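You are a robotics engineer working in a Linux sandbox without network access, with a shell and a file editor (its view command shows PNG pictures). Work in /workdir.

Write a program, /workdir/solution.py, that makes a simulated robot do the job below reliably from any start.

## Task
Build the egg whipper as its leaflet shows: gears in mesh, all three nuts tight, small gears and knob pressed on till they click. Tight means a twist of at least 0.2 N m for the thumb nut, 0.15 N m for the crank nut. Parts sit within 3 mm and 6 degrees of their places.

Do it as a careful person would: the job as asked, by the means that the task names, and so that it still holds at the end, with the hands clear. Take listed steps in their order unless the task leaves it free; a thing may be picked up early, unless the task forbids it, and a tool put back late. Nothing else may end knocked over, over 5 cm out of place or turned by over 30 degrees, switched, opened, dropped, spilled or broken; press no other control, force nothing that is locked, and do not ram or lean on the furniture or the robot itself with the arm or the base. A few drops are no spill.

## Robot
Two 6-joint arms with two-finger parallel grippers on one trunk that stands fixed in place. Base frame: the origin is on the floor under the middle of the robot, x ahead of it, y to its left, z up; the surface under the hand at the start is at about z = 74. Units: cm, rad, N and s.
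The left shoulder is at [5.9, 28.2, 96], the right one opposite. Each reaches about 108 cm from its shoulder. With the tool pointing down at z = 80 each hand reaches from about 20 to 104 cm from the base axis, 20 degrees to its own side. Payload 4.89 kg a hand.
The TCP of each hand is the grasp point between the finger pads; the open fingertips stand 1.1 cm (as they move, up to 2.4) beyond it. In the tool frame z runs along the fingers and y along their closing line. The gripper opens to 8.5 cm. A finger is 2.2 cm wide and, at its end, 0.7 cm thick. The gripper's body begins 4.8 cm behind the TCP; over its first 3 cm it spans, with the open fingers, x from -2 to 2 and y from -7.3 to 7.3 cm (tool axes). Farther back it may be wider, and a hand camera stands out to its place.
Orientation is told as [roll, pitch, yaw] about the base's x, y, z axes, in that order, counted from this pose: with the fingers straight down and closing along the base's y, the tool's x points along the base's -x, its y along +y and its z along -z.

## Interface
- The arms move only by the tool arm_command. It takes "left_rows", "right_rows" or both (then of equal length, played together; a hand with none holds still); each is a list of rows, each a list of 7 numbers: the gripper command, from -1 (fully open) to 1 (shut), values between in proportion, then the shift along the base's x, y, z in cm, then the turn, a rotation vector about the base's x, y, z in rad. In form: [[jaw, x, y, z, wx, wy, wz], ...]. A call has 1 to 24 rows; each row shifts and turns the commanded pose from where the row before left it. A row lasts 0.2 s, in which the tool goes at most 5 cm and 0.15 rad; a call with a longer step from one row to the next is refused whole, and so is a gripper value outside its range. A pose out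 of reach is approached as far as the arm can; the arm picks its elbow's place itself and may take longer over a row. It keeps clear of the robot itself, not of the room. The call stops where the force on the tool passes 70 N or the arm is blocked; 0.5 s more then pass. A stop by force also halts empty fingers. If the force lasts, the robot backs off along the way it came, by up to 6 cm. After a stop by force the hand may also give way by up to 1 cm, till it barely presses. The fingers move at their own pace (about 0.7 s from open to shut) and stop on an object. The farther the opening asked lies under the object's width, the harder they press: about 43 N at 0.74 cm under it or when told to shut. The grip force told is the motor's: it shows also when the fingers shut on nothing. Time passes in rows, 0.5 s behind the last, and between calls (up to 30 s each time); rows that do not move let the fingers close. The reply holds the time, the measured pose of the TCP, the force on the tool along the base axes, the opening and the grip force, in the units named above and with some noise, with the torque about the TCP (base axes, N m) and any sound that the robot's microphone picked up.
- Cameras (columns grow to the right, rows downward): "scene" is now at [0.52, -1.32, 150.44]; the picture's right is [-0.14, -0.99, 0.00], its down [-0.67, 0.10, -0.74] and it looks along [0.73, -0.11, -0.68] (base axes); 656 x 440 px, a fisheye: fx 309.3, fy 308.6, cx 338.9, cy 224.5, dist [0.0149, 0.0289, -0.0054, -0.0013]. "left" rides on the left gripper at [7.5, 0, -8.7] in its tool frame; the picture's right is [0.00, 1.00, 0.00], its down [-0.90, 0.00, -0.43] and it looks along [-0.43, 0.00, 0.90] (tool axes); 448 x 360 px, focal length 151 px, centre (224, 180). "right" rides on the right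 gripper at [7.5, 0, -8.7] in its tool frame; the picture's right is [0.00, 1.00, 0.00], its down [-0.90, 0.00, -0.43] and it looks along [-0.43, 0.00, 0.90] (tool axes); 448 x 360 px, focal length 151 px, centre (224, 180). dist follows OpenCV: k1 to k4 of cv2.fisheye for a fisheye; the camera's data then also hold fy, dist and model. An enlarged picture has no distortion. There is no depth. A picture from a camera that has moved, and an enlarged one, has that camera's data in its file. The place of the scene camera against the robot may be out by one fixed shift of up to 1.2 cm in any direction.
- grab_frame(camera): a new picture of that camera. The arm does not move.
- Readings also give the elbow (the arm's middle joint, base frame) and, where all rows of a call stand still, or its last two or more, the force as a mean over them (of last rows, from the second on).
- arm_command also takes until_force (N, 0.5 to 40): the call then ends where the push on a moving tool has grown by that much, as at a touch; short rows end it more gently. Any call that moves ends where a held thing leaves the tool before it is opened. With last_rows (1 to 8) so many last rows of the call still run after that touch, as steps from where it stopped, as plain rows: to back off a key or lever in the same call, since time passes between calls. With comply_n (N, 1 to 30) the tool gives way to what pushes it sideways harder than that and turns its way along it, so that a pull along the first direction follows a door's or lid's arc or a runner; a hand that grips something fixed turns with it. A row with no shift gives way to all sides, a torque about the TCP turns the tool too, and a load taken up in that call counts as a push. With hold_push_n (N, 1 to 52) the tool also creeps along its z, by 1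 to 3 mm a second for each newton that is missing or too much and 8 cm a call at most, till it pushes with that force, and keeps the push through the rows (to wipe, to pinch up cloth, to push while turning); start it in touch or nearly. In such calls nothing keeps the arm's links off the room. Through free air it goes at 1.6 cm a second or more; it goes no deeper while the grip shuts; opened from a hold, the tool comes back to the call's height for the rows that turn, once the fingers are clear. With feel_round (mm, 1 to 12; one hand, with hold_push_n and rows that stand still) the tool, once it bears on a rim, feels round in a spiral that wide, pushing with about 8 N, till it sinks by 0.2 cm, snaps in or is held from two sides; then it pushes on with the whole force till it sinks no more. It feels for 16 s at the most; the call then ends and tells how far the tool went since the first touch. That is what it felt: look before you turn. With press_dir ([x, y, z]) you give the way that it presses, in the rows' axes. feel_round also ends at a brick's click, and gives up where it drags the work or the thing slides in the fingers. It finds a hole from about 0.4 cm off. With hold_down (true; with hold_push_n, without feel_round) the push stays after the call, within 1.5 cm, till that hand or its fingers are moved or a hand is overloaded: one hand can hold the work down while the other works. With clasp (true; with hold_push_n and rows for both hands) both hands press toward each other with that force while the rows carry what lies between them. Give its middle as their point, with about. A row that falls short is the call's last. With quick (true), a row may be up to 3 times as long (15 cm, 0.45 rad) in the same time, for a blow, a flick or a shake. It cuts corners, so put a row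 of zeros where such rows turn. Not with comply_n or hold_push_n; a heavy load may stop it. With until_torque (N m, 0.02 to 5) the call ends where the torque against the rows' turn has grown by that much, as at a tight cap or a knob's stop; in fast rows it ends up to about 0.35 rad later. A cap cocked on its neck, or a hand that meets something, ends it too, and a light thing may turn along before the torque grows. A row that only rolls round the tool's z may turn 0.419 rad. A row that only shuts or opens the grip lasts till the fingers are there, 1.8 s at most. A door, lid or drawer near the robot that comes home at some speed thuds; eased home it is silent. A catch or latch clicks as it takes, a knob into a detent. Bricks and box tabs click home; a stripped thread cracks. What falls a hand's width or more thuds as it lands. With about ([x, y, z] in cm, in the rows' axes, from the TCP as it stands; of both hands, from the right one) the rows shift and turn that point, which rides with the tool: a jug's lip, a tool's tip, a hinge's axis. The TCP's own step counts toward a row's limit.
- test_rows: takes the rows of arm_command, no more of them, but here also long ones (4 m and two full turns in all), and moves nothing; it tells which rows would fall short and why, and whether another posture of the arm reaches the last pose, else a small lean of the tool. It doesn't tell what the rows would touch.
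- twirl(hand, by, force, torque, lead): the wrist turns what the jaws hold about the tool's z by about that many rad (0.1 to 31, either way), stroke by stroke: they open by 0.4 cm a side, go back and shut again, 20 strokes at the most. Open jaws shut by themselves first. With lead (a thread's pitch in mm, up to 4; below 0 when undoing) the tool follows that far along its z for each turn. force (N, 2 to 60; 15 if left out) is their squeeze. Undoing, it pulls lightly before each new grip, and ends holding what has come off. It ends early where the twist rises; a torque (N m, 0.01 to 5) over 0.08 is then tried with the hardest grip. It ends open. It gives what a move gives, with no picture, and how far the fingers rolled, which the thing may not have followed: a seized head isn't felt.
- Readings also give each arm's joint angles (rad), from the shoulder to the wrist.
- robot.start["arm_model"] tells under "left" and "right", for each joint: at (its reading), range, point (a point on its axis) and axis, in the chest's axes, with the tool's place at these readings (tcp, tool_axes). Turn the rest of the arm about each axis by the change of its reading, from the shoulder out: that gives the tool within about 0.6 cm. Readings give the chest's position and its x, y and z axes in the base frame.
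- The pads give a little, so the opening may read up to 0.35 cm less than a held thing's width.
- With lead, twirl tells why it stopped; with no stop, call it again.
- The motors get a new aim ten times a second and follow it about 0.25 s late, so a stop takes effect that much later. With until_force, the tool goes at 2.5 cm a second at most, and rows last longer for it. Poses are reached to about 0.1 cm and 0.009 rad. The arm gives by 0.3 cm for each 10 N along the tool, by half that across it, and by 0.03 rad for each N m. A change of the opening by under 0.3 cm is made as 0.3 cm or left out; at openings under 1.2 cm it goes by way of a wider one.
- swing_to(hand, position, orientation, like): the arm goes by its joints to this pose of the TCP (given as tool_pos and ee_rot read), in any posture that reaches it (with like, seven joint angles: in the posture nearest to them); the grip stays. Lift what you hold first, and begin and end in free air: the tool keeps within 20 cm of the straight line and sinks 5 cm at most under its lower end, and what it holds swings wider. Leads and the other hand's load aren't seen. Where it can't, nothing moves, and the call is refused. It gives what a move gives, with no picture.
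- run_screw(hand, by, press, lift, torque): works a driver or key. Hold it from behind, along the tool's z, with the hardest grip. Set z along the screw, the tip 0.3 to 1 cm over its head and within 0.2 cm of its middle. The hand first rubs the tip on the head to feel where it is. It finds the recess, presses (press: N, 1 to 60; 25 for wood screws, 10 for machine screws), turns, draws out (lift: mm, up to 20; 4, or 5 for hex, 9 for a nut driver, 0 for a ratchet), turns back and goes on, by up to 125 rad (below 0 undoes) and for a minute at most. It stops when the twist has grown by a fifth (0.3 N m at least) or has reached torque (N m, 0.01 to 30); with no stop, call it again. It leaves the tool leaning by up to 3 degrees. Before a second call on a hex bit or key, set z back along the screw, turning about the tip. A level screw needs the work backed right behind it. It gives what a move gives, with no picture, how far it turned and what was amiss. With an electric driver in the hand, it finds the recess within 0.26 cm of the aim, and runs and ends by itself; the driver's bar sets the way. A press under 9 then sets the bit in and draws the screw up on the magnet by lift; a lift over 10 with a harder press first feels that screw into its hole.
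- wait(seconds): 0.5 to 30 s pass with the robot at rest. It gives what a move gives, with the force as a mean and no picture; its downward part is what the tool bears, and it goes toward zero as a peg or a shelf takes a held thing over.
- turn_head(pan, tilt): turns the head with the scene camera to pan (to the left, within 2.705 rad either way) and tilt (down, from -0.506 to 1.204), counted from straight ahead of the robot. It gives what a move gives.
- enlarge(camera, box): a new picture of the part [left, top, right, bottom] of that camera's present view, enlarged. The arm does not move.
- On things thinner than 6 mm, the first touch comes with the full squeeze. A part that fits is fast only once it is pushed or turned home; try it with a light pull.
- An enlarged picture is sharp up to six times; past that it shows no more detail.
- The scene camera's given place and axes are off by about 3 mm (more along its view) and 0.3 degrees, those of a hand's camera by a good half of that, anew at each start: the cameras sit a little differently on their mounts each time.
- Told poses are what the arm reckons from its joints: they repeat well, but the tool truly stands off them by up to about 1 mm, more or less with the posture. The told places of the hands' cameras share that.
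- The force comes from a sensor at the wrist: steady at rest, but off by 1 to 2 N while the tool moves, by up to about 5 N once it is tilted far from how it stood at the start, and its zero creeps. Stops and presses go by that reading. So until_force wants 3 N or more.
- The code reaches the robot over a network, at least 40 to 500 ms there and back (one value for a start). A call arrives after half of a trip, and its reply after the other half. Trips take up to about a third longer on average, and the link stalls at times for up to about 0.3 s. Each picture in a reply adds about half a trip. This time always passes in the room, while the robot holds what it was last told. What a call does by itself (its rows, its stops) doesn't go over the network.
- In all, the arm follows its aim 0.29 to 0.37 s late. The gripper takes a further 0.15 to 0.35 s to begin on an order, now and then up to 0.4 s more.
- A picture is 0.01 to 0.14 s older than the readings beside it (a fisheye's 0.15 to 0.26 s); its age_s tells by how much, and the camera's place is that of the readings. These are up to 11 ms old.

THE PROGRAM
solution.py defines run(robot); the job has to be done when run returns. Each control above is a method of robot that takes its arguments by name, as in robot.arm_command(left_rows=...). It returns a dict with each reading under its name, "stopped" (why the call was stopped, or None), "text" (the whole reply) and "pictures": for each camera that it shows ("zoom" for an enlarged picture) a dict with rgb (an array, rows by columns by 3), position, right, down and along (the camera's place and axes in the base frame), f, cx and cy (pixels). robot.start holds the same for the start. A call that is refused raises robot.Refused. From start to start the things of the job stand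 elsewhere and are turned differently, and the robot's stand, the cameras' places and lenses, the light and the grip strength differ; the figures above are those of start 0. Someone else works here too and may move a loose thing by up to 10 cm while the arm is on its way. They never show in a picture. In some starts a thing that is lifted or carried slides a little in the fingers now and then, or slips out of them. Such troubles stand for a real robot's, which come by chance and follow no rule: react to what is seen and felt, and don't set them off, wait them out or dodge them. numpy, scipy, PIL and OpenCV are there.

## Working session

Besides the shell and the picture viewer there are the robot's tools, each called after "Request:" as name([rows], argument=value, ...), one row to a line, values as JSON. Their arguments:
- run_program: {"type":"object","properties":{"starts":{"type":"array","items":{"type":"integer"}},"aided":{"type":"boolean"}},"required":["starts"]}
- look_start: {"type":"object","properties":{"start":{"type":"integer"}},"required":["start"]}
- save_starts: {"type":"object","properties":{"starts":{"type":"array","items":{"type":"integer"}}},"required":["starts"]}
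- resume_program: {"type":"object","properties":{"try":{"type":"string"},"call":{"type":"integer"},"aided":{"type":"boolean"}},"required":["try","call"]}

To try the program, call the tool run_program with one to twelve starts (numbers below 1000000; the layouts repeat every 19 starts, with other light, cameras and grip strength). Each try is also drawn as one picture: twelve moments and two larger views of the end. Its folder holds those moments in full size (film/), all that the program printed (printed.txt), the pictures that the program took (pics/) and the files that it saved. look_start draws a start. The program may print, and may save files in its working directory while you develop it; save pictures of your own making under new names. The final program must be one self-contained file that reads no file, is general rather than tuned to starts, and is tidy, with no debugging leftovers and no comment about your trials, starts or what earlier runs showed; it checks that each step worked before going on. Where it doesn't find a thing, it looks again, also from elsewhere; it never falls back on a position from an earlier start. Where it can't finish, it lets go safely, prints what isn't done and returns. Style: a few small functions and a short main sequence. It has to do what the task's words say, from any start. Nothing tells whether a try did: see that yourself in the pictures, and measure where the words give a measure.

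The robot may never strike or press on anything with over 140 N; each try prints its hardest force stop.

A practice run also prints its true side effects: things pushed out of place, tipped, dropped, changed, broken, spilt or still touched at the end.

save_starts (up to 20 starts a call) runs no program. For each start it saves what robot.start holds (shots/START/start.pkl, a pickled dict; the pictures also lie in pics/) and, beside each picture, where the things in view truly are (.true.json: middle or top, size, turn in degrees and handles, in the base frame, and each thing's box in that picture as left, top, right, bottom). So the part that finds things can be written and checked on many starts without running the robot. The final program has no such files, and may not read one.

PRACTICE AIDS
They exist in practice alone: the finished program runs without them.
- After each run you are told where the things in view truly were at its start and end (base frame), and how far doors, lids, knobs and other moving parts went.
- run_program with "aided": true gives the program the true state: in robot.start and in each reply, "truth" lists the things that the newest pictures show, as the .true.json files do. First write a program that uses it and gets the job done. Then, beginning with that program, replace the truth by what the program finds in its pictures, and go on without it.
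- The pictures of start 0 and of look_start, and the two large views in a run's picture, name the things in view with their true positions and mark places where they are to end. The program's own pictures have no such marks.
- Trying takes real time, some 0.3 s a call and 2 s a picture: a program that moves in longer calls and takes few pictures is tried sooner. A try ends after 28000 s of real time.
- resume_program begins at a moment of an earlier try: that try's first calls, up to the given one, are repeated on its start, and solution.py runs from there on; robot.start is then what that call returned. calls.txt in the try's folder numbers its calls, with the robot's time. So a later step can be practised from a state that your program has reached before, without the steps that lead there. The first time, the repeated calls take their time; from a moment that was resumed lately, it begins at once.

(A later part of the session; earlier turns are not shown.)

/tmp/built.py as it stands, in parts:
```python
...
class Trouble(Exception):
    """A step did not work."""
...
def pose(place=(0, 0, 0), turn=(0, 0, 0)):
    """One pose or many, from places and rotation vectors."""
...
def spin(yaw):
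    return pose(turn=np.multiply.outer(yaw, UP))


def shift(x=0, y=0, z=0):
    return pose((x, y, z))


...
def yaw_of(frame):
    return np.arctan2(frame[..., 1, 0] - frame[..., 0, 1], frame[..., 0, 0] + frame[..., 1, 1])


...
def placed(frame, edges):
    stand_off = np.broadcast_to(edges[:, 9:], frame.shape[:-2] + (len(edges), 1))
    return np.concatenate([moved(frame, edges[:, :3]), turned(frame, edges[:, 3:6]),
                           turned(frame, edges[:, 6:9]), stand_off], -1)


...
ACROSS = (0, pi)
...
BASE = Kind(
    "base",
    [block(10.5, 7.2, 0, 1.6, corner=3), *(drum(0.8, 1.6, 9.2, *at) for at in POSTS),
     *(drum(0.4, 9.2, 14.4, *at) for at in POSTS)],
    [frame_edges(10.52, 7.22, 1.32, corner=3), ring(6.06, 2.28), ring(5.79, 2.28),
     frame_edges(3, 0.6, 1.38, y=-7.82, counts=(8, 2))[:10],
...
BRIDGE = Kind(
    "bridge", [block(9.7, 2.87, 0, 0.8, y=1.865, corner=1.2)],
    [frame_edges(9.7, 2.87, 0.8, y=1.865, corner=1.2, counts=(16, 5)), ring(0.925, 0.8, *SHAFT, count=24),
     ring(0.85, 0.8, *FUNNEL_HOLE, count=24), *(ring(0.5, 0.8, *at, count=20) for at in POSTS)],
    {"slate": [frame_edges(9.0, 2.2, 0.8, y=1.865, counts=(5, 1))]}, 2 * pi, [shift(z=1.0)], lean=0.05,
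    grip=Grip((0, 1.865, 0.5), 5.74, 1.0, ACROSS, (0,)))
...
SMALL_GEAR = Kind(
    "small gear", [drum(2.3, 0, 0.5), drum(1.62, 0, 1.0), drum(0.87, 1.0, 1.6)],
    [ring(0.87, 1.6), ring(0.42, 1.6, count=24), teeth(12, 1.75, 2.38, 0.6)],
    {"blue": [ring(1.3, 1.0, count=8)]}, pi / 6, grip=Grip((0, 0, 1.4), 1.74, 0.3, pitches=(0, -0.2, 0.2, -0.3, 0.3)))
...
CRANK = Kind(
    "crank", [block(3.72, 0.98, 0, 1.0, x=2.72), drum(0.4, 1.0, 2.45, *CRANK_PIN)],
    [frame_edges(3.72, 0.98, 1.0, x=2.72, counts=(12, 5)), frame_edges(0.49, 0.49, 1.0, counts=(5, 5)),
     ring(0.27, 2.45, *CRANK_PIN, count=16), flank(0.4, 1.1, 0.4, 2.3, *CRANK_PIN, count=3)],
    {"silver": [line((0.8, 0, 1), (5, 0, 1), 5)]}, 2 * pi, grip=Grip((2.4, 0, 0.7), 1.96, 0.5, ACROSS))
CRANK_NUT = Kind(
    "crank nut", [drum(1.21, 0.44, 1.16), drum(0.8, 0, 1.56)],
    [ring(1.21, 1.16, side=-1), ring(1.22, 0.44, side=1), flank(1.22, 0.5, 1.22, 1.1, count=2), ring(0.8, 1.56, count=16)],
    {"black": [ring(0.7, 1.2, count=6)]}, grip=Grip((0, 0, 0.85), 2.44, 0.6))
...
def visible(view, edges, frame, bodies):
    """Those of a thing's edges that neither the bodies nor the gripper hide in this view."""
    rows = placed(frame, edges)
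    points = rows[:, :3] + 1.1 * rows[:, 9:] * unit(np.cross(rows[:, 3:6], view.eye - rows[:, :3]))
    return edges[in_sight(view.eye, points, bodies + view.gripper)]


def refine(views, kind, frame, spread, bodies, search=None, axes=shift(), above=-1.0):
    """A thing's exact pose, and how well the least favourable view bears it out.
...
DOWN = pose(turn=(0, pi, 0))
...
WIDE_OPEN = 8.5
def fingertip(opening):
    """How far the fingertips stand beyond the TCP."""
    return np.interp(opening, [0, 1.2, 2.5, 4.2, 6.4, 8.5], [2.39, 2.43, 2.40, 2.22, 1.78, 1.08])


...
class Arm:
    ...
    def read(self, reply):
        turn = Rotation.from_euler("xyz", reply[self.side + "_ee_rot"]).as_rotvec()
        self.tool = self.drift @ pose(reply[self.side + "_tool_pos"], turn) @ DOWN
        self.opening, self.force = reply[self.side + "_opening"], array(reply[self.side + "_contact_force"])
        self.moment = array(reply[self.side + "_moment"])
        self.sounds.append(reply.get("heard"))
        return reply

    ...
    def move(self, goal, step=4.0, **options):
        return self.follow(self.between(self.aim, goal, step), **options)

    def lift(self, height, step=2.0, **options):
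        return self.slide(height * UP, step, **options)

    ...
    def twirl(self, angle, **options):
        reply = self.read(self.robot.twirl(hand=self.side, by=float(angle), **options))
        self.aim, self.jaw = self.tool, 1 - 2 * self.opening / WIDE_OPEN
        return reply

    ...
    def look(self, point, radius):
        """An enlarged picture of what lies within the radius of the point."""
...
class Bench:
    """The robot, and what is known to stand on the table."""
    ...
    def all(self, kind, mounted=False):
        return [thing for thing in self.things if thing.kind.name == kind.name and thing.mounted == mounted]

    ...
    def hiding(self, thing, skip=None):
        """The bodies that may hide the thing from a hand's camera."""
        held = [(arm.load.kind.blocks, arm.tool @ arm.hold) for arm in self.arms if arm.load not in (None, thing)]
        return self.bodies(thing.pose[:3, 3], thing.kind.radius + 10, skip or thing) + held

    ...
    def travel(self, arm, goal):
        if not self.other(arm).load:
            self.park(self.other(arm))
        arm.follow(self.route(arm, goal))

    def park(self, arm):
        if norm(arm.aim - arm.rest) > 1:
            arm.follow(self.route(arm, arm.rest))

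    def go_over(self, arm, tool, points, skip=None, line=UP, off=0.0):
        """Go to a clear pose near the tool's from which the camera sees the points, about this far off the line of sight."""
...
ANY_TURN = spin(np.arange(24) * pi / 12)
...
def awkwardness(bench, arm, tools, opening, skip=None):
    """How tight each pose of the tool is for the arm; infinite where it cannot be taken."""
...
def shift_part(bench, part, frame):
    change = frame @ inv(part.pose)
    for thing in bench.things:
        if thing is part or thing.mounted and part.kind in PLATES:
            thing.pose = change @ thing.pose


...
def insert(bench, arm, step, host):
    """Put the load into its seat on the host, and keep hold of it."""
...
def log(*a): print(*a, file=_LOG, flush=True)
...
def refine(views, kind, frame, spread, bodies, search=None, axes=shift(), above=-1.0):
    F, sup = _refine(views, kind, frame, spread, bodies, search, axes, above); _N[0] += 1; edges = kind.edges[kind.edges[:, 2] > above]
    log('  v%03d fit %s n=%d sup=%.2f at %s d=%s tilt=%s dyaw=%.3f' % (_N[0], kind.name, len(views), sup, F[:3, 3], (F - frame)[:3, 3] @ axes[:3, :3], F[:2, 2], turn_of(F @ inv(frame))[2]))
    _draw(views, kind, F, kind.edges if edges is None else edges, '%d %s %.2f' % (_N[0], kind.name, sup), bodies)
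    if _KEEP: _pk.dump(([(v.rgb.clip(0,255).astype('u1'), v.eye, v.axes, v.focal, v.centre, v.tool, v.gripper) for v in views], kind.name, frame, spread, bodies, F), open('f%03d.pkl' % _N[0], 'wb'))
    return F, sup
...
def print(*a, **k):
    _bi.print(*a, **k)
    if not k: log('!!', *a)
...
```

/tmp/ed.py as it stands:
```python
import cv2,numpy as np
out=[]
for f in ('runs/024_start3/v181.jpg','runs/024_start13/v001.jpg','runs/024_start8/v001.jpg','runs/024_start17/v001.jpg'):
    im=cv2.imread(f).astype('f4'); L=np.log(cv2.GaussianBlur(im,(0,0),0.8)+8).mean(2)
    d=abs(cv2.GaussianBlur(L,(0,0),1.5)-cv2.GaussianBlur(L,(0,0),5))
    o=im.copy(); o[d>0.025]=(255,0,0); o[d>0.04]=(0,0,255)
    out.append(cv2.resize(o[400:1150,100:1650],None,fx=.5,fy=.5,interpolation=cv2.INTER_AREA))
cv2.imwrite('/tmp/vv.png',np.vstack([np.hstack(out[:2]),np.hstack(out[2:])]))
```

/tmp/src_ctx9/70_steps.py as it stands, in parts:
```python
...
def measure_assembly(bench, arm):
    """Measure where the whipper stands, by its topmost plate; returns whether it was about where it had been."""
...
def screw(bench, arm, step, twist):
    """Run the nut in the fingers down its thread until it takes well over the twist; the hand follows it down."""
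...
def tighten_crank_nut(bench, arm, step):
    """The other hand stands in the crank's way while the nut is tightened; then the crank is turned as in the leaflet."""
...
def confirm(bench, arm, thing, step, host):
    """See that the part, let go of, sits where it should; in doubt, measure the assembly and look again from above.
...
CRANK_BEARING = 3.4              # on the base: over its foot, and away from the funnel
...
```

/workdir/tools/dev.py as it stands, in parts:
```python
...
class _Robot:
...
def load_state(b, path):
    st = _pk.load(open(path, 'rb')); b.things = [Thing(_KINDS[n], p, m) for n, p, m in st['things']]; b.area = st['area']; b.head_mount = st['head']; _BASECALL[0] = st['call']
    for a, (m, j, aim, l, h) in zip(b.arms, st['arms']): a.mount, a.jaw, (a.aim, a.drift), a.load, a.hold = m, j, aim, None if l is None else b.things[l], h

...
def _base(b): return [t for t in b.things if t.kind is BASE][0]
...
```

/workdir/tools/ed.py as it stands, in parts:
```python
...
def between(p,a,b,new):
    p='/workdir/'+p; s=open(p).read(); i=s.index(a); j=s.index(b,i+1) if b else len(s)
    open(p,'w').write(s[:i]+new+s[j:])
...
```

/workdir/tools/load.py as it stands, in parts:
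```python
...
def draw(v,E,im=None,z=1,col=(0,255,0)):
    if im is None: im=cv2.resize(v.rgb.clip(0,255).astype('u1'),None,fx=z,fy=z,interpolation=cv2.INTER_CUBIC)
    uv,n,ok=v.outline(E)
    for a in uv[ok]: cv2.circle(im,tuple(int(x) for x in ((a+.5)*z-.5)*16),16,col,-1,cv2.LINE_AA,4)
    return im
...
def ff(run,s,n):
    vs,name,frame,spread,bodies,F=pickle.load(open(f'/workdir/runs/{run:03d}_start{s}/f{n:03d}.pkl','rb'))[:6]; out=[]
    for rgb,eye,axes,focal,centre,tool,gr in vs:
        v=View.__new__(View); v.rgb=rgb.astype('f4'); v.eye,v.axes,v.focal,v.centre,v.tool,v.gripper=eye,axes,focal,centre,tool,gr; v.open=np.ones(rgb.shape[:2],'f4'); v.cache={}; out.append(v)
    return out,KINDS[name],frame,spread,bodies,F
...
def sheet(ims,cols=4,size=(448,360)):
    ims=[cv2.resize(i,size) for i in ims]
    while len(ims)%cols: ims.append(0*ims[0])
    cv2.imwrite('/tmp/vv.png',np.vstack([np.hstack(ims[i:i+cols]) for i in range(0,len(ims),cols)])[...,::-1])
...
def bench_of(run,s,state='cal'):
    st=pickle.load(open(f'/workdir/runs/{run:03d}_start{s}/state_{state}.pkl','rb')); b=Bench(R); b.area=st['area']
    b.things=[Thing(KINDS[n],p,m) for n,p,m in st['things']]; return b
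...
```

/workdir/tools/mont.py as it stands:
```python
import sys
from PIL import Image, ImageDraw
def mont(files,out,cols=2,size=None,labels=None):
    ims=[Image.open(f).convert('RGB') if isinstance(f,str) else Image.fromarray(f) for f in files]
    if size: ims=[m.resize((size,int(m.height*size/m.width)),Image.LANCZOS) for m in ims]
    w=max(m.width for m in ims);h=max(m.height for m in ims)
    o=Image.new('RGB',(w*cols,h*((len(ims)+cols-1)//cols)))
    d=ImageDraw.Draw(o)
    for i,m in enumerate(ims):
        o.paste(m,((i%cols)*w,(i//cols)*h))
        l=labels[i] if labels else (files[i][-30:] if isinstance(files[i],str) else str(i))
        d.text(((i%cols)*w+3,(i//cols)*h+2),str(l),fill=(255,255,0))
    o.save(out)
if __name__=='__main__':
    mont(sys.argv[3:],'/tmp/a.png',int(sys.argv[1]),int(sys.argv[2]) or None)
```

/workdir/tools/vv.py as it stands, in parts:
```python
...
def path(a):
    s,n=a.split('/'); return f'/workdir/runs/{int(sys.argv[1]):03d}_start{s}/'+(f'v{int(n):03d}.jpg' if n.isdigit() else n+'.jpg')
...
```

View /workdir/runs/028_start80/film.png

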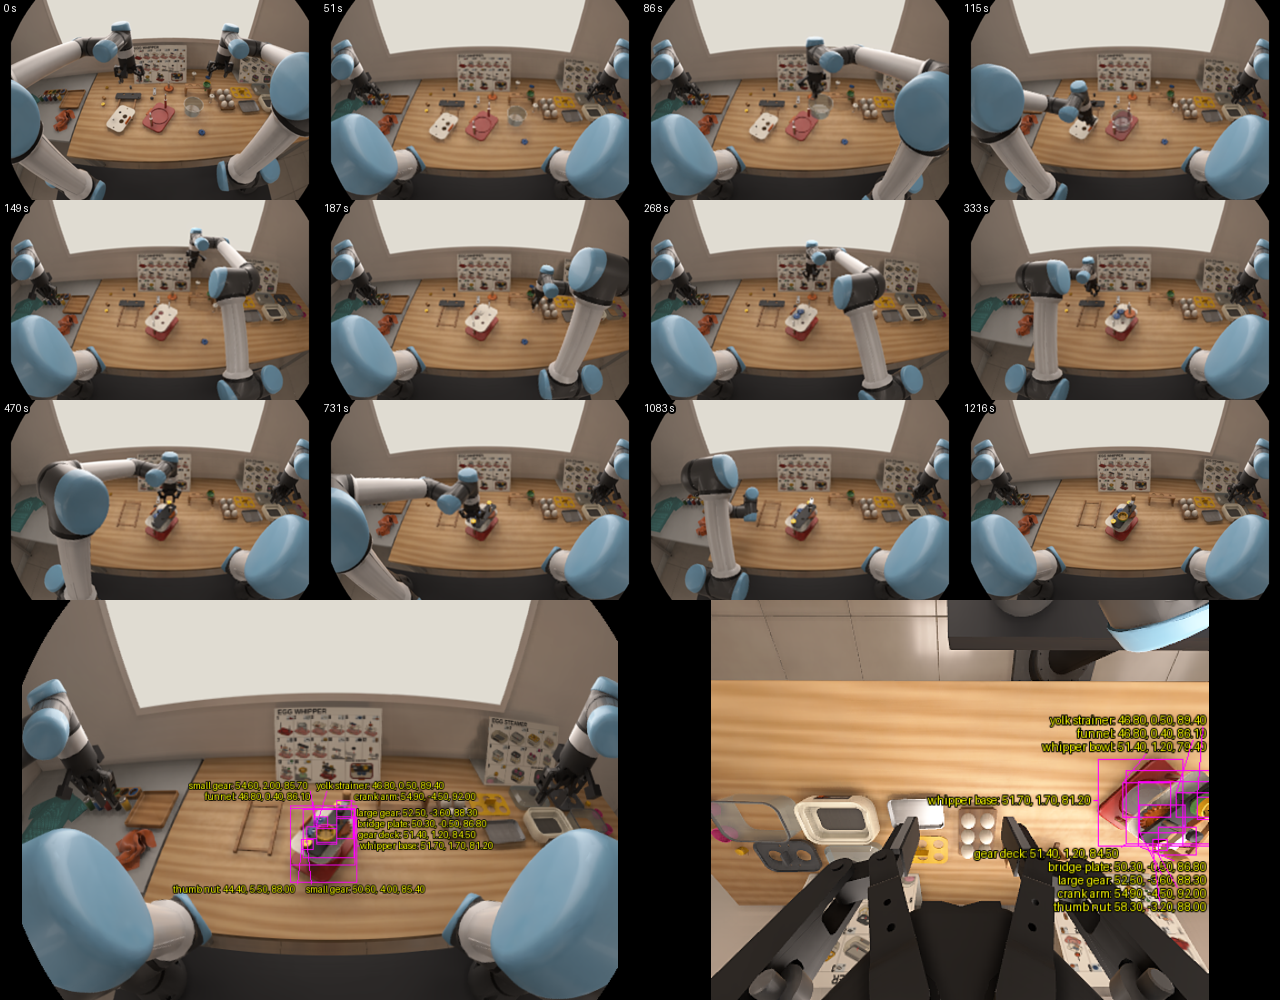

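```bash
cd /workdir; cat tools/load.py; cat src/30_vision.py
```

```text
"""exec the src files into a namespace for offline tests"""
import glob,sys,pickle,json,time
sys.path.insert(0,'/workdir/tools')
from mont import mont
for _f in sorted(glob.glob('/workdir/src/[0-9]*.py')):
    exec(compile(open(_f).read(),_f,'exec'),globals())
np.set_printoptions(precision=3,suppress=True,linewidth=160)
def saved(s): return pickle.load(open(glob.glob(f'/workdir/runs/00[67]_start{19+s}/sv.pkl')[0],'rb'))
NAMES={'whipper base':'base','whipper bowl':'bowl','gear deck':'deck','bridge plate':'bridge','spacer sleeve':'sleeve','crank arm':'crank','yolk strainer':'strainer','crank knob':'knob'}
def truth(s):
    T={}
    for f in glob.glob(f'/workdir/shots/{s}/pics/*.true.json'):
        for t in json.load(open(f))['things']: T[t['name'],tuple(t['centre'])]=dict(t,name=NAMES.get(t['name'],t['name']))
    return list(T.values())
def draw(v,E,im=None,z=1,col=(0,255,0)):
    if im is None: im=cv2.resize(v.rgb.clip(0,255).astype('u1'),None,fx=z,fy=z,interpolation=cv2.INTER_CUBIC)
    uv,n,ok=v.outline(E)
    for a in uv[ok]: cv2.circle(im,tuple(int(x) for x in ((a+.5)*z-.5)*16),16,col,-1,cv2.LINE_AA,4)
    return im
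KINDS={k.name:k for k in SEARCH_ORDER}
def fitfile(run,n):
    vs,name,frame,spread,bodies,F=pickle.load(open(glob.glob(f'/workdir/runs/{run:03d}_*')[0]+f'/f{n:03d}.pkl','rb')); out=[]
    for rgb,eye,axes,focal,centre,tool,gr in vs:
        v=View.__new__(View); v.rgb=rgb.astype('f4'); v.eye,v.axes,v.focal,v.centre,v.tool,v.gripper=eye,axes,focal,centre,tool,gr; v.open=np.ones(rgb.shape[:2],'f4'); v.cache={}; out.append(v)
    return out,KINDS[name],frame,spread,bodies,F
def radial(v,F,z,r0,r1,a0=0,a1=2*pi,x=0,y=0,n=360,m=120):
    a=np.linspace(a0,a1,n); r=np.linspace(r0,r1,m)
    P=np.stack([x+r[:,None]*np.cos(a),y+r[:,None]*np.sin(a),z+0*r[:,None]*a],-1)
    return sample(v.rgb,v.project(moved(F,P.reshape(-1,3))).reshape(m,n,2)).clip(0,255).astype('u1')
def refit(run,n,spread=None,search=None,z=1,axes=shift()):
    vs,k,fr,sp,b,F=fitfile(run,n); G,sup=refine(vs,k,fr,sp if spread is None else spread,b,search,axes)
    print(run,n,k.name,'sup %.2f'%sup,G[:3,3],'vs old',(G-F)[:3,3],G[:2,2])
    return draw(vs[-1],placed(G,visible(vs[-1],k.edges,G,b+[(k.blocks,G)])),z=z)
def ff(run,s,n):
    vs,name,frame,spread,bodies,F=pickle.load(open(f'/workdir/runs/{run:03d}_start{s}/f{n:03d}.pkl','rb'))[:6]; out=[]
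    for rgb,eye,axes,focal,centre,tool,gr in vs:
        v=View.__new__(View); v.rgb=rgb.astype('f4'); v.eye,v.axes,v.focal,v.centre,v.tool,v.gripper=eye,axes,focal,centre,tool,gr; v.open=np.ones(rgb.shape[:2],'f4'); v.cache={}; out.append(v)
    return out,KINDS[name],frame,spread,bodies,F
def viewfile(f):
    v=View.__new__(View); rgb,v.eye,v.axes,v.focal,v.centre,v.tool,v.gripper=pickle.load(open(f,'rb')); v.rgb=rgb.astype('f4'); v.open=np.ones(rgb.shape[:2],'f4'); v.cache={}; return v
def sheet(ims,cols=4,size=(448,360)):
    ims=[cv2.resize(i,size) for i in ims]
    while len(ims)%cols: ims.append(0*ims[0])
    cv2.imwrite('/tmp/vv.png',np.vstack([np.hstack(ims[i:i+cols]) for i in range(0,len(ims),cols)])[...,::-1])
def picview(path):
    j=json.load(open(path.replace('.png','.json'))); j['rgb']=cv2.imread(path)[...,::-1]
    return j
class R:
    start={s+k:v for s,p in(('left',[38,53,112]),('right',[38,-53,112])) for k,v in (('_tool_pos',p),('_ee_rot',[0,0,0]),('_opening',8.5),('_contact_force',[0,0,0]),('_moment',[0,0,0]))}
def bench_of(run,s,state='cal'):
    st=pickle.load(open(f'/workdir/runs/{run:03d}_start{s}/state_{state}.pkl','rb')); b=Bench(R); b.area=st['area']
    b.things=[Thing(KINDS[n],p,m) for n,p,m in st['things']]; return b
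def told(p,r): return pose(p,Rotation.from_euler('xyz',r).as_rotvec())@DOWN
# ---------------------------------------------------------------- vision

class View:
    """A pinhole picture with its camera; for a hand's camera also the tool's pose and the camera's true seat."""

    def __init__(self, picture, tool=shift(), mount=shift(), gripper=()):
        self.rgb = cv2.GaussianBlur(picture["rgb"].astype("f4"), (0, 0), 0.8)
        self.tool, self.gripper = tool, [(gripper, tool)] if gripper else []
        correction = tool @ mount @ inv(tool)
        self.eye = moved(correction, array([picture["position"]]))[0].astype("f4")
        self.axes = unit(turned(correction, array([picture["right"], picture["down"], picture["along"]]))).astype("f4")
        self.focal, self.centre = float(picture["f"]), array([picture["cx"], picture["cy"]], "f4") - 0.5
        self.open = np.ones(self.rgb.shape[:2], "f4")
        self.cache = {}

    def project(self, points):
        seen = (points - self.eye) @ self.axes.T
        return self.centre + self.focal * seen[..., :2] / seen[..., 2:].clip(0.5)

    def shows(self, pixels):
        return (pixels > 3).all(-1) & (pixels < array(self.rgb.shape[1::-1]) - 4).all(-1)

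    def scale(self, point):
        """Pixels to the centimetre at this point."""
        return self.focal / max((point - self.eye) @ self.axes[2], 1.0)

    def outline(self, edges):
        """Where edges lie in the picture, their normals there, and whether they face the camera."""
        back = unit(self.eye - edges[..., :3])
        aside = np.cross(edges[..., 3:6], back)
        points = edges[..., :3] + edges[..., 9:] * unit(aside)
        pixels = self.project(points)
        along = unit(self.project(points + 0.02 * edges[..., 3:6]) - pixels)
        faces = ((edges[..., 6:9] * back).sum(-1) >= 0) & (norm(aside, axis=-1) > 0.2)
        return pixels, along[..., ::-1] * array([-1, 1], "f4"), faces & self.shows(pixels)

    @cached_property
    def tints(self):
        return against_table(self)

    def likeness(self, colour):
        """How like this colour each pixel is, from 0 to 1."""
        if colour not in self.cache:
            channels = zip(np.moveaxis(self.tints, 2, 0), *COLOURS[colour], TINT_NOISE)
            off = sum(((values - values.clip(low, high)) / noise) ** 2 for values, low, high, noise in channels)
            self.cache[colour] = np.exp(-0.5 * off) * self.open
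        return self.cache[colour]

    def thumbnail(self):
        return cv2.resize(self.tints, (580, 390), interpolation=cv2.INTER_AREA)

    def changed_since(self, before):
        """Where the picture differs from an earlier thumbnail of the same view, with a wide margin."""
        change = cv2.GaussianBlur(self.thumbnail() - before, (0, 0), 1)
        mask = cv2.dilate((norm(change / TINT_NOISE, axis=2) > 2.5).astype("f4"), np.ones((24, 24)))
        return cv2.resize(mask, self.open.shape[::-1])

    def limit(self, mask):
        """Look only where the mask is 1."""
        self.open[:] = mask
        self.cache = {key: value for key, value in self.cache.items() if key not in COLOURS}

    def cover(self, blocks, frame):
        """Rule out the part of the picture where a known body shows."""
        for x, y, half_x, half_y, corner, bottom, top in blocks:
            rims = [frame_edges(half_x + 0.4, half_y + 0.4, z, x, y, corner + 0.4)[:, :3] for z in (bottom, top)]
            hull = cv2.convexHull(self.project(moved(frame, np.vstack(rims))).clip(-9999, 9999).astype("i4"))
            self.limit(cv2.fillConvexPoly(self.open, hull, 0))

    def grain(self, blur):
        """How strong an edge is at each pixel, and its direction as a doubled angle."""
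        blur = 2.0 ** round(np.log2(max(blur, 1)))
        if "grain" not in self.cache:
            grain, strength = np.zeros(self.open.shape + (2,), "f4"), (0.3 * self.rgb.mean(2) + 12) ** 2
            for channel in np.moveaxis(self.rgb, 2, 0):
                dx, dy = cv2.Sobel(channel, -1, 1, 0), cv2.Sobel(channel, -1, 0, 1)
                grain[..., 0] += dx * dx - dy * dy
                grain[..., 1] += 2 * dx * dy
                strength += dx * dx + dy * dy
            self.cache["grain"] = grain / strength[..., None]
        if blur not in self.cache:
            self.cache[blur] = cv2.GaussianBlur(self.cache["grain"], (0, 0), blur) * float(np.hypot(1, blur / 2))
        return self.cache[blur]


def sample(image, pixels):
    flat = pixels.reshape(-1, 2).astype("f4")
    padded = np.r_[flat, np.zeros((-len(flat) % 1024, 2), "f4")].reshape(-1, 1024, 2)
    values = cv2.remap(image, padded, None, cv2.INTER_LINEAR)
    return values.reshape(-1, *image.shape[2:])[:len(flat)].reshape(pixels.shape[:-1] + image.shape[2:])


def mosaic(pictures, focal=1200.0):
    """One evenly exposed picture from overlapping enlargements of the same view."""
    corners = array([(array([[0, 0], p["rgb"].shape[1::-1]]) - [p["cx"], p["cy"]]) * focal / p["f"] for p in pictures])
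    low = corners.min((0, 1))
    size = (corners.max((0, 1)) - low).astype(int)
    canvas = np.zeros((size[1], size[0], 3), "f4")
    for picture, corner in zip(pictures, corners):
        zoom = focal / picture["f"]
        left, top = corner[0] - low + (zoom - 1) / 2
        solid = np.dstack([picture["rgb"] + 1.0, np.ones(picture["rgb"].shape[:2])]).astype("f4")
        layer = cv2.warpAffine(solid, array([[zoom, 0, left], [0, zoom, top]]), tuple(size))
        new, old = layer[..., 3] > 0.999, canvas[..., 0] > 0
        gain = np.median(canvas[new & old] / layer[new & old, :3], 0) if (new & old).any() else 1
        canvas[new & ~old] = gain * layer[new & ~old, :3]
    return dict(pictures[0], rgb=canvas, f=focal, cx=-low[0], cy=-low[1])


def tint(rgb):
    light = np.log(rgb + 8)
    return np.stack([light.mean(-1), light[..., 0] - light[..., 1], light[..., 2] - light[..., 1]], -1)


def against_table(view):
    """Each pixel's tint less that of the bare table around it."""
    tints = tint(view.rgb)
    small = cv2.resize(tints, None, fx=1 / 8, fy=1 / 8, interpolation=cv2.INTER_AREA)
    hues = thinned(small.reshape(-1, 3), 500)[:, 1:]
    votes = (norm(hues[:, None] - hues, axis=2) < 0.06).sum(1) * np.exp(-norm(hues - WOOD, axis=1) / 0.12)
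    table = np.median(small[norm(small[..., 1:] - hues[votes.argmax()], axis=2) < 0.11], 0)
    bare = ((abs(small - table) < (0.7, 0.1, 0.12)).all(2) * 1.0)[..., None]
    blur = 0.4 * view.focal / (view.eye[2] - TABLE)
    near = cv2.GaussianBlur(np.dstack([bare * small, bare]), (0, 0), blur)
    ground = (near[..., :3] + 0.01 * table) / (near[..., 3:] + 0.01)
    return tints - cv2.resize(ground.astype("f4"), tints.shape[1::-1])


def colour_score(view, kind, frame, places):
    """How well the picture's colours bear out the pose when it is shifted by each of the places."""
    def shown(colour, points):
        return sample(view.likeness(colour), view.project((points + places[..., None, :]).astype("f4")))

    (colour, spots), *others = kind.spots.items()
    around = moved(frame, kind.middle[None]) + ring(kind.span + 2.0, 0, count=8)[:, :3]
    score = shown(colour, moved(frame, spots)).mean(-1)
    if colour not in ("wood", "brass"):
        score = score * (1.3 - shown(colour, around).mean(-1)).clip(max=1)
    if colour == "brown":
        score = score * (0.5 + 0.5 * shown("bare", around * [1, 1, 0] + TABLE * UP).mean(-1))
    for colour, spots in others:
        score = score * (0.5 + 0.5 * shown(colour, moved(frame, spots)).mean(-1))
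    return score


def agreement(grain, normal):
    return grain[..., 0] * (normal[..., 0] ** 2 - normal[..., 1] ** 2) + grain[..., 1] * 2 * normal.prod(-1)


def edge_score(view, edges, poses, step):
    """How well the picture's edges bear out each of the poses, if these lie about a step apart."""
    if len(poses) > 2000:
        return np.concatenate([edge_score(view, edges, some, step) for some in np.array_split(poses, 2)])
    pixels, normal, shown = view.outline(placed(poses.astype("f4"), edges.astype("f4")))
    agree = agreement(sample(view.grain(0.5 * step * view.scale(poses[0, :3, 3])), pixels), normal)
    return (agree * shown * sample(view.open, pixels)).sum(-1) / np.maximum(shown.sum(-1), 0.5 * len(edges))


def thinned(rows, count):
    return rows[np.unique(np.linspace(0, len(rows) - 1, count).astype(int))]


def climb(rate, spread, size, draws=120, finest=0.06):
    """The best-rated small change of a pose, with its rating; spread says how far to look in each of six ways."""
    dice, change = np.random.default_rng(0), np.zeros(6)
    while True:
        step = max(spread[:3].max(), 0.6 * size * spread[3:].max()) / 2
        changes = change + np.r_[np.zeros((1, 6)), dice.uniform(-1, 1, (draws, 6)) * spread]
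        rates = rate(changes, step)
        change, spread = changes[rates.argmax()], 0.6 * spread
        if step < finest:
            return rates.max(), change


def table_extent(view):
    """The lowest and highest x and y of the wooden top that the arms can work on."""
    xs, ys = np.arange(27, 130, 0.5), np.arange(-58, 70, 0.5)
    wood = sample(view.likeness("wood"), view.project(grid(xs, ys, [TABLE]))).reshape(len(xs), -1) > 0.5
    far = xs[np.argmax((wood[:, ys < 44].mean(1) < 0.2) & (xs > 98) | (xs == xs[-1]))]
    return array([[xs[0], ys[0]], [far, ys[wood[xs < far].mean(0) > 0.65].max()]])


def distinct(rated, count, apart):
    """The best of the rated poses, leaving out those that nearly repeat a better one."""
    rates, poses = array([rate for rate, _ in rated]), array([frame for _, frame in rated])
    kept = []
    while len(kept) < count and (rates > 0).any():
        best = rates.argmax()
        kept.append(rated[best])
        rates[(norm(poses[:, :3, 3] - poses[best, :3, 3], axis=1) < apart)
              & (norm(poses[:, :3, :3] - poses[best, :3, :3], axis=(1, 2)) < 1.0)] = 0
    return kept


def candidates(view, kind, area, count=6, rests=None):
    """Where on the table things of this kind seem to lie: (score, pose), the likeliest first."""
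    step, size = kind.step, kind.span
    places = grid(*(np.arange(low, high, step) for low, high in area.T), [TABLE])
    places = places[view.shows(view.project(places + kind.middle * UP))]
    seeds = []
    for rest in rests or kind.rests:
        period = kind.period if abs(rest[2, 2]) > 0.7 else 2 * pi
        yaws = np.arange(-period / 2, period / 2, 1.5 * step / size) if period else [0.0]
        for frame in spin(yaws) @ rest:
            colours = colour_score(view, kind, frame, places)
            best = np.argsort(-colours)[:max(2500, 40000 // len(yaws))]
            best = best[colours[best] > 0.3]
            if len(best):
                poses = pose(places[best]) @ frame
                rates = colours[best] * (0.15 + edge_score(view, thinned(kind.edges, 48), poses, step))
                seeds += [(rates[i], poses[i]) for i in np.argsort(-rates)[:400]]
    edges = thinned(kind.edges, 100)

    def improved(frame, spread, *effort):
        def rate(changes, step):
            poses = nudged(frame, changes)
            return colour_score(view, kind, poses, np.zeros(3)) * (0.15 + edge_score(view, edges, poses, step))

        score, change = climb(rate, spread, size, *effort)
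        return score, nudged(frame, change)

    spread = array([step, step, 8 * kind.lean, kind.lean, kind.lean, step / size])
    seeds = [improved(frame, spread, 24, step / 4) for _, frame in distinct(seeds, 6 * count, 2.5 * step)]
    return distinct([improved(frame, spread / 2) for _, frame in distinct(seeds, count, 2.5 * step)], count, 2.5 * step)


def in_sight(eyes, points, bodies):
    """Whether the points can be seen from the eyes past the bodies, which are (blocks, pose) pairs."""
    back = eyes[..., None, :] - points
    starts, free = points + 0.25 * unit(back), np.ones(back.shape[:-1], bool)
    for blocks, frame in bodies:
        start, way = moved(inv(frame), starts), turned(inv(frame), 0.9 * back) + 1e-9
        for one in blocks:
            enter, leave = np.sort((array(one[5:]) - start[..., 2:]) / way[..., 2:]).clip(0, 1).T
            nearest = (((one[:2] - start[..., :2]) * way[..., :2]).sum(-1) / (way[..., :2] ** 2).sum(-1)).T
            shares = [enter + part * (leave - enter) for part in (0.15, 0.5, 0.85)] + [nearest.clip(enter, leave)]
            inside = distance(start + array([share.T for share in shares])[..., None] * way, [one]).min(0)
            free &= inside > -0.02
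    return free


def nearest_edges(view, pixels, normal, window):
    """For each pixel, how far along its normal the likeliest edge lies, and that edge's strength."""
    offsets = np.arange(-2 * window - 1.5, 2 * window + 1.6, 0.5)
    across = pixels[:, None] + offsets[:, None] * normal[:, None]
    profile = sum(sample(view.rgb, across + k * normal[:, None, ::-1] * [1, -1]) for k in (-1.2, 0, 1.2)) / 3
    slope, offsets = norm(profile[:, 2:] - profile[:, :-2], axis=2), offsets[2:-2]
    before, peak, after = slope[:, :-2], slope[:, 1:-1], slope[:, 2:]
    merit = ((peak >= before) & (peak > after) & (peak > 2.5)) * np.sqrt(peak) * np.exp(-0.5 * (offsets / window) ** 2)
    best = np.arange(len(pixels)), merit.argmax(1)
    between = 0.25 * (before - after)[best] / np.minimum(before - 2 * peak + after, -1e-6)[best]
    return offsets[best[1]] + between.clip(-0.5, 0.5), peak[best] * (merit[best] > 0)


def fit(views, edges, where, x, spread, window=0.08):
    """Fit the numbers x so that edges[i] at the pose where(x, views[i]) lie on the edges in that view."""
    spread = np.maximum(spread, 1e-5)
    for shrink in (1, 0.7, 0.5, 0.4, 0.3, 0.3):
        slopes, gaps, weights, widths = [], [], [], []
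        for view, rows in zip(views, edges):
            frames = array([where(x + change, view) for change in np.r_[[0 * x], 1e-3 * np.eye(len(x))]])
            pixels, normal, shown = view.outline(placed(frames, rows))
            pixels, normal = pixels[:, shown[0]], normal[0, shown[0]]
            if len(normal):
                width = max(1.5, shrink * window * view.scale(moved(frames[0], rows[shown[0], :3]).mean(0)))
                gap, strength = nearest_edges(view, pixels[0], normal, width)
                slopes += list(((pixels[1:] - pixels[0]) * normal).sum(-1).T / 1e-3)
                gaps, weights, widths = [*gaps, *gap], [*weights, *(strength / 12).clip(max=1)], widths + [width] * len(gap)
        if len(gaps) < 12:
            break
        slopes, gaps, weights, widths, step = array(slopes), array(gaps), array(weights), array(widths), 0 * x
        for _ in range(6):
            trust = 0.3 * weights / (1 + ((gaps - slopes @ step) / (0.5 * widths)) ** 2) ** 2 * 1.5 / widths
            step = np.linalg.solve(slopes.T @ (slopes * trust[:, None]) + np.diag(spread ** -2),
                                   slopes.T @ (trust * gaps) - x / spread ** 2)
        x = x + step
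    return x


def borne_out(view, edges, frame):
    """The share of the edges that the picture shows where the pose puts them."""
    pixels, normal, shown = view.outline(placed(frame, edges))
    if not shown.any():
        return 0.0
    width = max(1.5, 0.06 * view.scale(moved(frame, edges[shown, :3]).mean(0)))
    pixels, normal = pixels[shown], normal[shown]
    gap, strength = nearest_edges(view, pixels, normal, width)
    runs_along = agreement(sample(view.grain(1), pixels + gap[:, None] * normal), normal) > 0.03
    return ((abs(gap) < width) & (strength > 0) & runs_along).sum() / max(shown.sum(), 12)


def visible(view, edges, frame, bodies):
    """Those of a thing's edges that neither the bodies nor the gripper hide in this view."""
    rows = placed(frame, edges)
    points = rows[:, :3] + 1.1 * rows[:, 9:] * unit(np.cross(rows[:, 3:6], view.eye - rows[:, :3]))
    return edges[in_sight(view.eye, points, bodies + view.gripper)]


def refine(views, kind, frame, spread, bodies, search=None, axes=shift(), above=-1.0):
    """A thing's exact pose, and how well the least favourable view bears it out.

    The given pose is trusted to the spread, which counts along and about the axes. The thing's
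    edges above the given height are looked for as far off as the search.
    """
    def at(x):
        return nudged(frame, turned(axes, x.reshape(-1, 3)).reshape(x.shape))

    def seen(there):
        return [visible(view, kind.edges[kind.edges[:, 2] > above], there, bodies + [(kind.blocks, there)]) for view in views]

    def rate(xs, step):
        return sum(edge_score(view, thinned(some, 150), at(xs), step) for view, some in zip(views, rows) if len(some))

    rows, spread = seen(frame), array(spread, float)
    if not any(len(some) for some in rows):
        return frame, 0.0
    _, x = climb(rate, spread if search is None else array(search, float), kind.span, 200, 0.03)
    rows = seen(at(x))
    x = fit(views, rows, lambda x, view: at(x), x, spread)
    return at(x), min(borne_out(view, some, at(x)) for view, some in zip(views, rows))
```

```bash
cd /workdir; cat > /tmp/g1.py <<'E'
import sys; sys.path.insert(0,'/workdir/tools')
from load import *
import re,os
ims=[]
for s in (80,69,71,72,73,75,76,77):
    L=open(f'runs/028_start{s}/log.txt').read()
    L=L[L.index('-- step 14'):]
    b=bench_of(28,s,'s13')
    for n in re.findall(r'v(\d+) fit bridge',L):
        vs,k,fr,sp,bod,F=ff(28,s,int(n))
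        shift_part(b,b.all(BRIDGE,True)[0],F)
        for g in b.all(SMALL_GEAR,True):
            hid=[x for x in bod if norm(x[1][:3,3]-g.pose[:3,3])>0.7]+[(BRIDGE.blocks,F)]
            vis=len(visible(vs[0],SMALL_GEAR.edges,g.pose,hid))/len(SMALL_GEAR.edges)
            G0,s0=refine(vs,SMALL_GEAR,g.pose,(0.1,0.1,0.03,.002,.002,.27),hid)
            G,s1=refine(vs,SMALL_GEAR,g.pose,(0.3,0.3,0.3,.15,.15,.27),hid)
            hub=lambda G:(G@shift(z=1.6)-g.pose@shift(z=1.6))[:3,3]
            print(s,n,'vis %.2f  narrow %.2f %s wide %.2f %s tilt %s'%(vis,s0,hub(G0)[:2],s1,hub(G),G[:2,2]))
            if s==80: ims.append(draw(vs[0],placed(G,visible(vs[0],SMALL_GEAR.edges,G,hid)),z=1))
sheet(ims[::2],cols=2,size=(672,540))
E
OMP_NUM_THREADS=1 python3 /tmp/g1.py
```

```text
80 168 vis 0.81  narrow 0.38 [0.05 0.03] wide 0.91 [0.555 0.292 0.008] tilt [0.19  0.014]
80 168 vis 0.83  narrow 0.91 [-0.104 -0.087] wide 0.94 [-0.108 -0.089 -0.012] tilt [ 0.023 -0.043]
80 176 vis 0.79  narrow 0.37 [-0.015  0.01 ] wide 0.89 [0.588 0.429 0.051] tilt [0.132 0.09 ]
80 176 vis 0.83  narrow 0.98 [-0.059 -0.041] wide 0.99 [-0.068 -0.046 -0.078] tilt [-0.029 -0.015]
80 177 vis 0.79  narrow 0.00 [0. 0.] wide 0.00 [0. 0. 0.] tilt [-0.001 -0.   ]
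80 177 vis 0.83  narrow 0.96 [-0.092  0.032] wide 0.89 [-0.115 -0.005 -0.053] tilt [-0.006 -0.006]
80 193 vis 0.79  narrow 0.42 [0.006 0.024] wide 0.86 [0.558 0.439 0.053] tilt [0.135 0.102]
80 193 vis 0.82  narrow 0.96 [-0.083 -0.024] wide 0.97 [-0.09  -0.032 -0.075] tilt [-0.013 -0.023]
69 196 vis 0.83  narrow 0.86 [0.048 0.073] wide 0.89 [ 0.06   0.079 -0.039] tilt [-0.002  0.026]
69 196 vis 0.81  narrow 0.88 [0.091 0.184] wide 0.85 [ 0.125  0.22  -0.025] tilt [-0.018  0.045]
69 204 vis 0.76  narrow 0.95 [0.032 0.063] wide 0.96 [ 0.045  0.084 -0.037] tilt [0.037 0.042]
69 204 vis 0.78  narrow 0.98 [0.097 0.154] wide 0.98 [ 0.113  0.191 -0.044] tilt [0.026 0.033]
69 205 vis 0.76  narrow 0.00 [0. 0.] wide 0.00 [ 0.468  0.081 -0.447] tilt [ 0.16  -0.089]
69 205 vis 0.78  narrow 0.17 [ 0.149 -0.051] wide 0.42 [ 0.496 -0.156  0.068] tilt [0.179 0.074]
69 214 vis 0.75  narrow 0.96 [0.044 0.079] wide 0.96 [0.06  0.093 0.003] tilt [0.033 0.028]
69 214 vis 0.77  narrow 0.91 [0.089 0.126] wide 0.94 [ 0.118  0.197 -0.033] tilt [0.015 0.048]
71 174 vis 0.80  narrow 0.93 [0.037 0.003] wide 0.98 [ 0.036 -0.006 -0.035] tilt [0.03  0.029]
71 174 vis 0.78  narrow 0.88 [ 0.117 -0.105] wide 0.93 [ 0.117 -0.125 -0.029] tilt [0.04  0.028]
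71 184 vis 0.76  narrow 0.96 [0.027 0.013] wide 0.99 [ 0.041  0.01  -0.   ] tilt [ 0.036 -0.022]
71 184 vis 0.75  narrow 0.97 [ 0.089 -0.105] wide 0.93 [ 0.119 -0.112 -0.004] tilt [ 0.033 -0.003]
71 185 vis 0.76  narrow 0.00 [0. 0.] wide 0.00 [ 0.289 -0.038  0.032] tilt [0.08  0.179]
71 185 vis 0.75  narrow 0.25 [-0.052 -0.206] wide 0.33 [ 0.3   -0.169 -0.208] tilt [0.006 0.049]
71 195 vis 0.75  narrow 0.96 [0.042 0.026] wide 0.94 [0.065 0.022 0.019] tilt [ 0.048 -0.015]
71 195 vis 0.73  narrow 0.94 [ 0.075 -0.091] wide 0.91 [ 0.123 -0.091  0.011] tilt [0.045 0.002]
72 244 vis 0.82  narrow 0.96 [0.111 0.12 ] wide 0.97 [ 0.102  0.102 -0.085] tilt [0.03  0.032]
72 244 vis 0.82  narrow 0.87 [ 0.125 -0.035] wide 0.96 [ 0.124 -0.057 -0.037] tilt [0.035 0.034]
72 252 vis 0.79  narrow 0.93 [0.096 0.156] wide 0.94 [ 0.109  0.16  -0.013] tilt [ 0.026 -0.017]
72 252 vis 0.79  narrow 0.96 [ 0.1   -0.014] wide 0.92 [ 0.13  -0.014  0.006] tilt [0.039 0.003]
72 253 vis 0.80  narrow 0.83 [ 0.064 -0.164] wide 0.67 [ 0.104 -0.488  0.423] tilt [ 0.103 -0.173]
72 253 vis 0.79  narrow 0.94 [ 0.044 -0.013] wide 0.84 [ 0.116  0.004 -0.058] tilt [-0.028  0.022]
72 262 vis 0.79  narrow 0.99 [0.12 0.14] wide 0.97 [ 0.143  0.151 -0.011] tilt [ 0.027 -0.002]
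72 262 vis 0.75  narrow 0.94 [ 0.11  -0.012] wide 0.91 [ 0.15  -0.015 -0.016] tilt [ 0.04  -0.001]
73 185 vis 0.83  narrow 0.91 [0.058 0.106] wide 0.96 [ 0.058  0.101 -0.054] tilt [0.039 0.039]
73 185 vis 0.80  narrow 0.89 [0.137 0.085] wide 0.95 [ 0.136  0.071 -0.062] tilt [0.038 0.05 ]
73 194 vis 0.83  narrow 0.92 [0.065 0.14 ] wide 0.95 [0.086 0.137 0.028] tilt [ 0.026 -0.024]
73 194 vis 0.80  narrow 0.94 [0.134 0.132] wide 0.94 [0.169 0.14  0.006] tilt [0.033 0.007]
73 195 vis 0.83  narrow 0.67 [-0.02  -0.042] wide 0.73 [ 0.375 -0.203 -0.079] tilt [ 0.115 -0.063]
73 195 vis 0.80  narrow 0.98 [0.133 0.066] wide 0.93 [0.15  0.066 0.007] tilt [0.03  0.014]
73 202 vis 0.80  narrow 0.96 [0.08  0.126] wide 0.96 [0.098 0.129 0.009] tilt [ 0.029 -0.008]
73 202 vis 0.77  narrow 0.94 [0.13  0.103] wide 0.93 [0.172 0.121 0.007] tilt [0.033 0.007]
75 177 vis 0.81  narrow 0.90 [-0.038  0.016] wide 0.89 [-0.04   0.031 -0.066] tilt [-0.029 -0.025]
75 177 vis 0.81  narrow 0.88 [-0.127  0.017] wide 0.94 [-0.141  0.046 -0.061] tilt [-0.026 -0.027]
75 186 vis 0.81  narrow 0.97 [-0.063 -0.018] wide 0.96 [-0.064 -0.031 -0.052] tilt [-0.034  0.024]
75 186 vis 0.78  narrow 0.95 [-0.118 -0.019] wide 0.93 [-0.143 -0.015 -0.058] tilt [-0.036  0.015]
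75 187 vis 0.81  narrow 0.00 [0. 0.] wide 0.00 [0. 0. 0.] tilt [-0.  0.]
75 187 vis 0.78  narrow 0.58 [-0.061  0.004] wide 0.93 [-0.337  0.345 -0.061] tilt [-0.065  0.088]
75 195 vis 0.77  narrow 0.91 [-0.055 -0.024] wide 0.89 [-0.053 -0.042 -0.049] tilt [-0.035  0.02 ]
75 195 vis 0.77  narrow 0.90 [-0.069 -0.028] wide 0.89 [-0.119 -0.021 -0.053] tilt [-0.043  0.02 ]
76 201 vis 0.79  narrow 0.89 [ 0.013 -0.089] wide 0.88 [ 0.014 -0.085 -0.06 ] tilt [-0.007 -0.046]
76 201 vis 0.83  narrow 0.92 [-0.102 -0.033] wide 0.95 [-0.12  -0.025 -0.04 ] tilt [-0.01  -0.043]
76 210 vis 0.76  narrow 0.93 [-0.068 -0.106] wide 0.94 [-0.066 -0.129 -0.055] tilt [-0.046  0.009]
76 210 vis 0.78  narrow 0.92 [-0.106 -0.031] wide 0.94 [-0.146 -0.048 -0.094] tilt [-0.04  -0.006]
76 211 vis 0.76  narrow 0.00 [0. 0.] wide 0.00 [0. 0. 0.] tilt [-0.001  0.   ]
76 211 vis 0.78  narrow 0.17 [-0.175 -0.119] wide 0.17 [-0.312 -0.202  0.098] tilt [ 0.046 -0.   ]
76 222 vis 0.75  narrow 0.88 [-0.03  -0.113] wide 0.92 [-0.034 -0.139 -0.04 ] tilt [-0.045 -0.001]
76 222 vis 0.77  narrow 0.92 [-0.096 -0.047] wide 0.91 [-0.134 -0.07  -0.066] tilt [-0.036 -0.01 ]
77 169 vis 0.83  narrow 0.94 [-0.011 -0.006] wide 0.94 [-0.001  0.012 -0.085] tilt [-0.03  -0.014]
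77 169 vis 0.80  narrow 0.87 [-0.087  0.002] wide 0.88 [-0.086  0.028 -0.053] tilt [-0.029 -0.017]
77 177 vis 0.81  narrow 0.92 [-0.005  0.055] wide 0.92 [-0.011  0.055 -0.022] tilt [-0.027  0.033]
77 177 vis 0.78  narrow 0.98 [-0.039  0.08 ] wide 0.97 [-0.055  0.09  -0.055] tilt [-0.024  0.023]
77 178 vis 0.81  narrow 0.00 [0. 0.] wide 0.00 [0. 0. 0.] tilt [-0.001  0.   ]
77 178 vis 0.78  narrow 0.33 [-0.008  0.026] wide 0.42 [ 0.021  0.009 -0.16 ] tilt [-0.008 -0.001]
77 185 vis 0.77  narrow 0.96 [-0.04  -0.012] wide 0.96 [-0.037 -0.034 -0.051] tilt [-0.025  0.029]
77 185 vis 0.76  narrow 0.93 [-0.069  0.003] wide 0.95 [-0.092  0.013 -0.051] tilt [-0.026  0.033]
```

```bash
cd /workdir; cat > /tmp/e1.py <<'E'
exec(open('/workdir/tools/ed.py').read())
between('src/70_steps.py', 'def tighten_crank_nut', 'def confirm(', '''def tighten_crank_nut(bench, arm, step):
    """The other hand stands in the crank's way while the nut is tightened; then the crank is turned as in the leaflet."""
    crank, other = bench.all(CRANK, mounted=True)[0], bench.other(arm)
    stop = pose((4.6, 0, 0.5), (0, pi / 3, 0)) @ spin(array(ACROSS)) @ DOWN @ shift(z=-fingertip(0))
    tools = (crank.pose @ ANY_TURN[2:-1, None] @ stop).reshape(-1, 4, 4)
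    costs = awkwardness(bench, other, tools, 0) + awkwardness(bench, other, tools @ shift(z=-9), 0)
    costs += 0.1 * abs(tools[:, 1, 3] - 24 * tools[:, 1, 2] - other.shoulder[1])
    if not np.isfinite(costs.min()):
        raise Trouble("the other hand cannot reach the crank")
    tool, other.jaw = tools[costs.argmin()], 1.0
    bench.travel(other, tool @ shift(z=-9))
    other.move(tool, 1.5)
    screw(bench, arm, step, 0.15)
    with suppress(Trouble):
        other.move(tool @ shift(z=-9), 1.5)
        bench.park(other)
        wanted = yaw_of(bench.all(BASE, mounted=True)[0].pose) + CRANK_BEARING
        crank.pose = crank.pose @ spin(wanted - yaw_of(crank.pose))
        turn_gears(bench, arm, (np.arctan2(*-tool[1::-1, 2]) + 0.35 - wanted - 0.1) % (2 * pi) + 0.1)


def turn_gears(bench, arm, angle):
    """Turn the gears by the crank nut, and then to and fro as long as they are not in mesh."""
    at_nut = arm.aim
    for turn in (angle, -0.4, 0.8, -1.2, 0.8):
        arm.twirl(turn)
        arm.lift(3.0)
        runs_true = in_mesh(bench, arm)
        bench.travel(arm, shift(z=3.0) @ at_nut)
        arm.move(at_nut)
        if runs_true:
            return
    bench.faults.append("the gears are not in mesh")


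def in_mesh(bench, arm):
    """Look at the small gears: one that stands tooth on tooth with its neighbour leans away from its place."""
    gears = bench.all(SMALL_GEAR, mounted=True)
    bench.go_over(arm, arm.aim, np.vstack([gear.outline for gear in gears]))
    measure_assembly(bench, arm)
    for gear in gears:
        view = arm.look(gear.middle, SMALL_GEAR.span + 1)
        frame, support = refine([view], SMALL_GEAR, gear.pose, (0.3, 0.3, 0.3, 0.15, 0.15, 0.27), bench.hiding(gear))
        if support > 0.6 and norm((frame - gear.pose)[:2] @ (0, 0, SMALL_GEAR.height, 1)) > 0.42:
            return False
    return True


''')
E
python3 /tmp/e1.py; cat tools/ed.py; cat > tools/jam.py <<'E'
def _see(b, tag):
    T = b.robot.grab_frame(camera='scene').get('truth') or []
    log('SEE', tag, *['%s %s y%s t%s;' % (t['name'][:5], t['centre'], t['yaw'], t.get('tilt')) for t in T if t['name'] in ('small gear', 'crank arm', 'large gear', 'beater')])
    return max([t['centre'][2] for t in T if t['name'] == 'small gear'] + [0])
def run(robot):
    b = Bench(_Robot(robot)); load_state(b, '/workdir/runs/028_start80/state_s13.pkl'); arm, other = b.arms
    for a in b.arms: a.drift = shift(); a.read(robot.start); a.aim = a.tool; a.jaw = 1 - 2 * a.opening / WIDE_OPEN
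    home = arm.aim
    z = _see(b, 'start')
    for by in (-.4, .8, -1.2, .8):
        r = arm.twirl(by); z = _see(b, 'free %s %s %s open %.2f z %.2f' % (by, r.get('fingers rolled'), r['stopped'], arm.opening, arm.tool[2, 3]))
        arm.move(home)
    turn_gears(b, arm, 0.2); _see(b, 'turned')
    # block the second small gear and force the train
    gear = b.all(SMALL_GEAR, True)[1]; base = _base(b).pose
    tools = gear.pose @ shift(z=1.6) @ spin(yaw_of(base) - yaw_of(gear.pose)) @ spin(np.arange(-8, 9) * .15 - pi / 2)[:, None] @ pose(turn=(0, .7, 0)) @ spin(array(ACROSS)) @ DOWN @ shift(z=-fingertip(0) - .9)
    tools = tools.reshape(-1, 4, 4); arm.load = b.all(CRANK_NUT, True)[0]
    costs = awkwardness(b, other, tools, 0, gear) + awkwardness(b, other, tools @ shift(z=-9), 0, gear); log(costs)
    if not np.isfinite(costs.min()): return
    tool = tools[costs.argmin()]; other.jaw = 1.0
    b.travel(other, tool @ shift(z=-9)); other.move(tool, 1.5)
    for k in range(6):
        other.lift(-1.0, .1, until_force=4); other.lift(-.1)
        r = arm.twirl(0.25 + 0.05 * k, torque=0.12); other.move(tool); z = _see(b, 'blocked %s %s' % (r.get('fingers rolled'), r['stopped'])); arm.move(home)
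        if z > 85.5:
            for by in (-.4, .8, -1.2, .8):
                r = arm.twirl(by); z = _see(b, '  cure %s %s %s' % (by, r.get('fingers rolled'), r['stopped'])); arm.move(home)
                if z < 85.5: break
E
tools/build.sh tools/dev.py tools/jam.py
```

```text
def sub(p,*pairs):
    p='/workdir/'+p; s=open(p).read()
    for a,b in pairs:
        assert s.count(a)==1,(p,a,s.count(a)); s=s.replace(a,b)
    open(p,'w').write(s)
def between(p,a,b,new):
    p='/workdir/'+p; s=open(p).read(); i=s.index(a); j=s.index(b,i+1) if b else len(s)
    open(p,'w').write(s[:i]+new+s[j:])
def s1(name,a,b): sub('src/%s.py'%name,(a,b))
1862 solution.py
```

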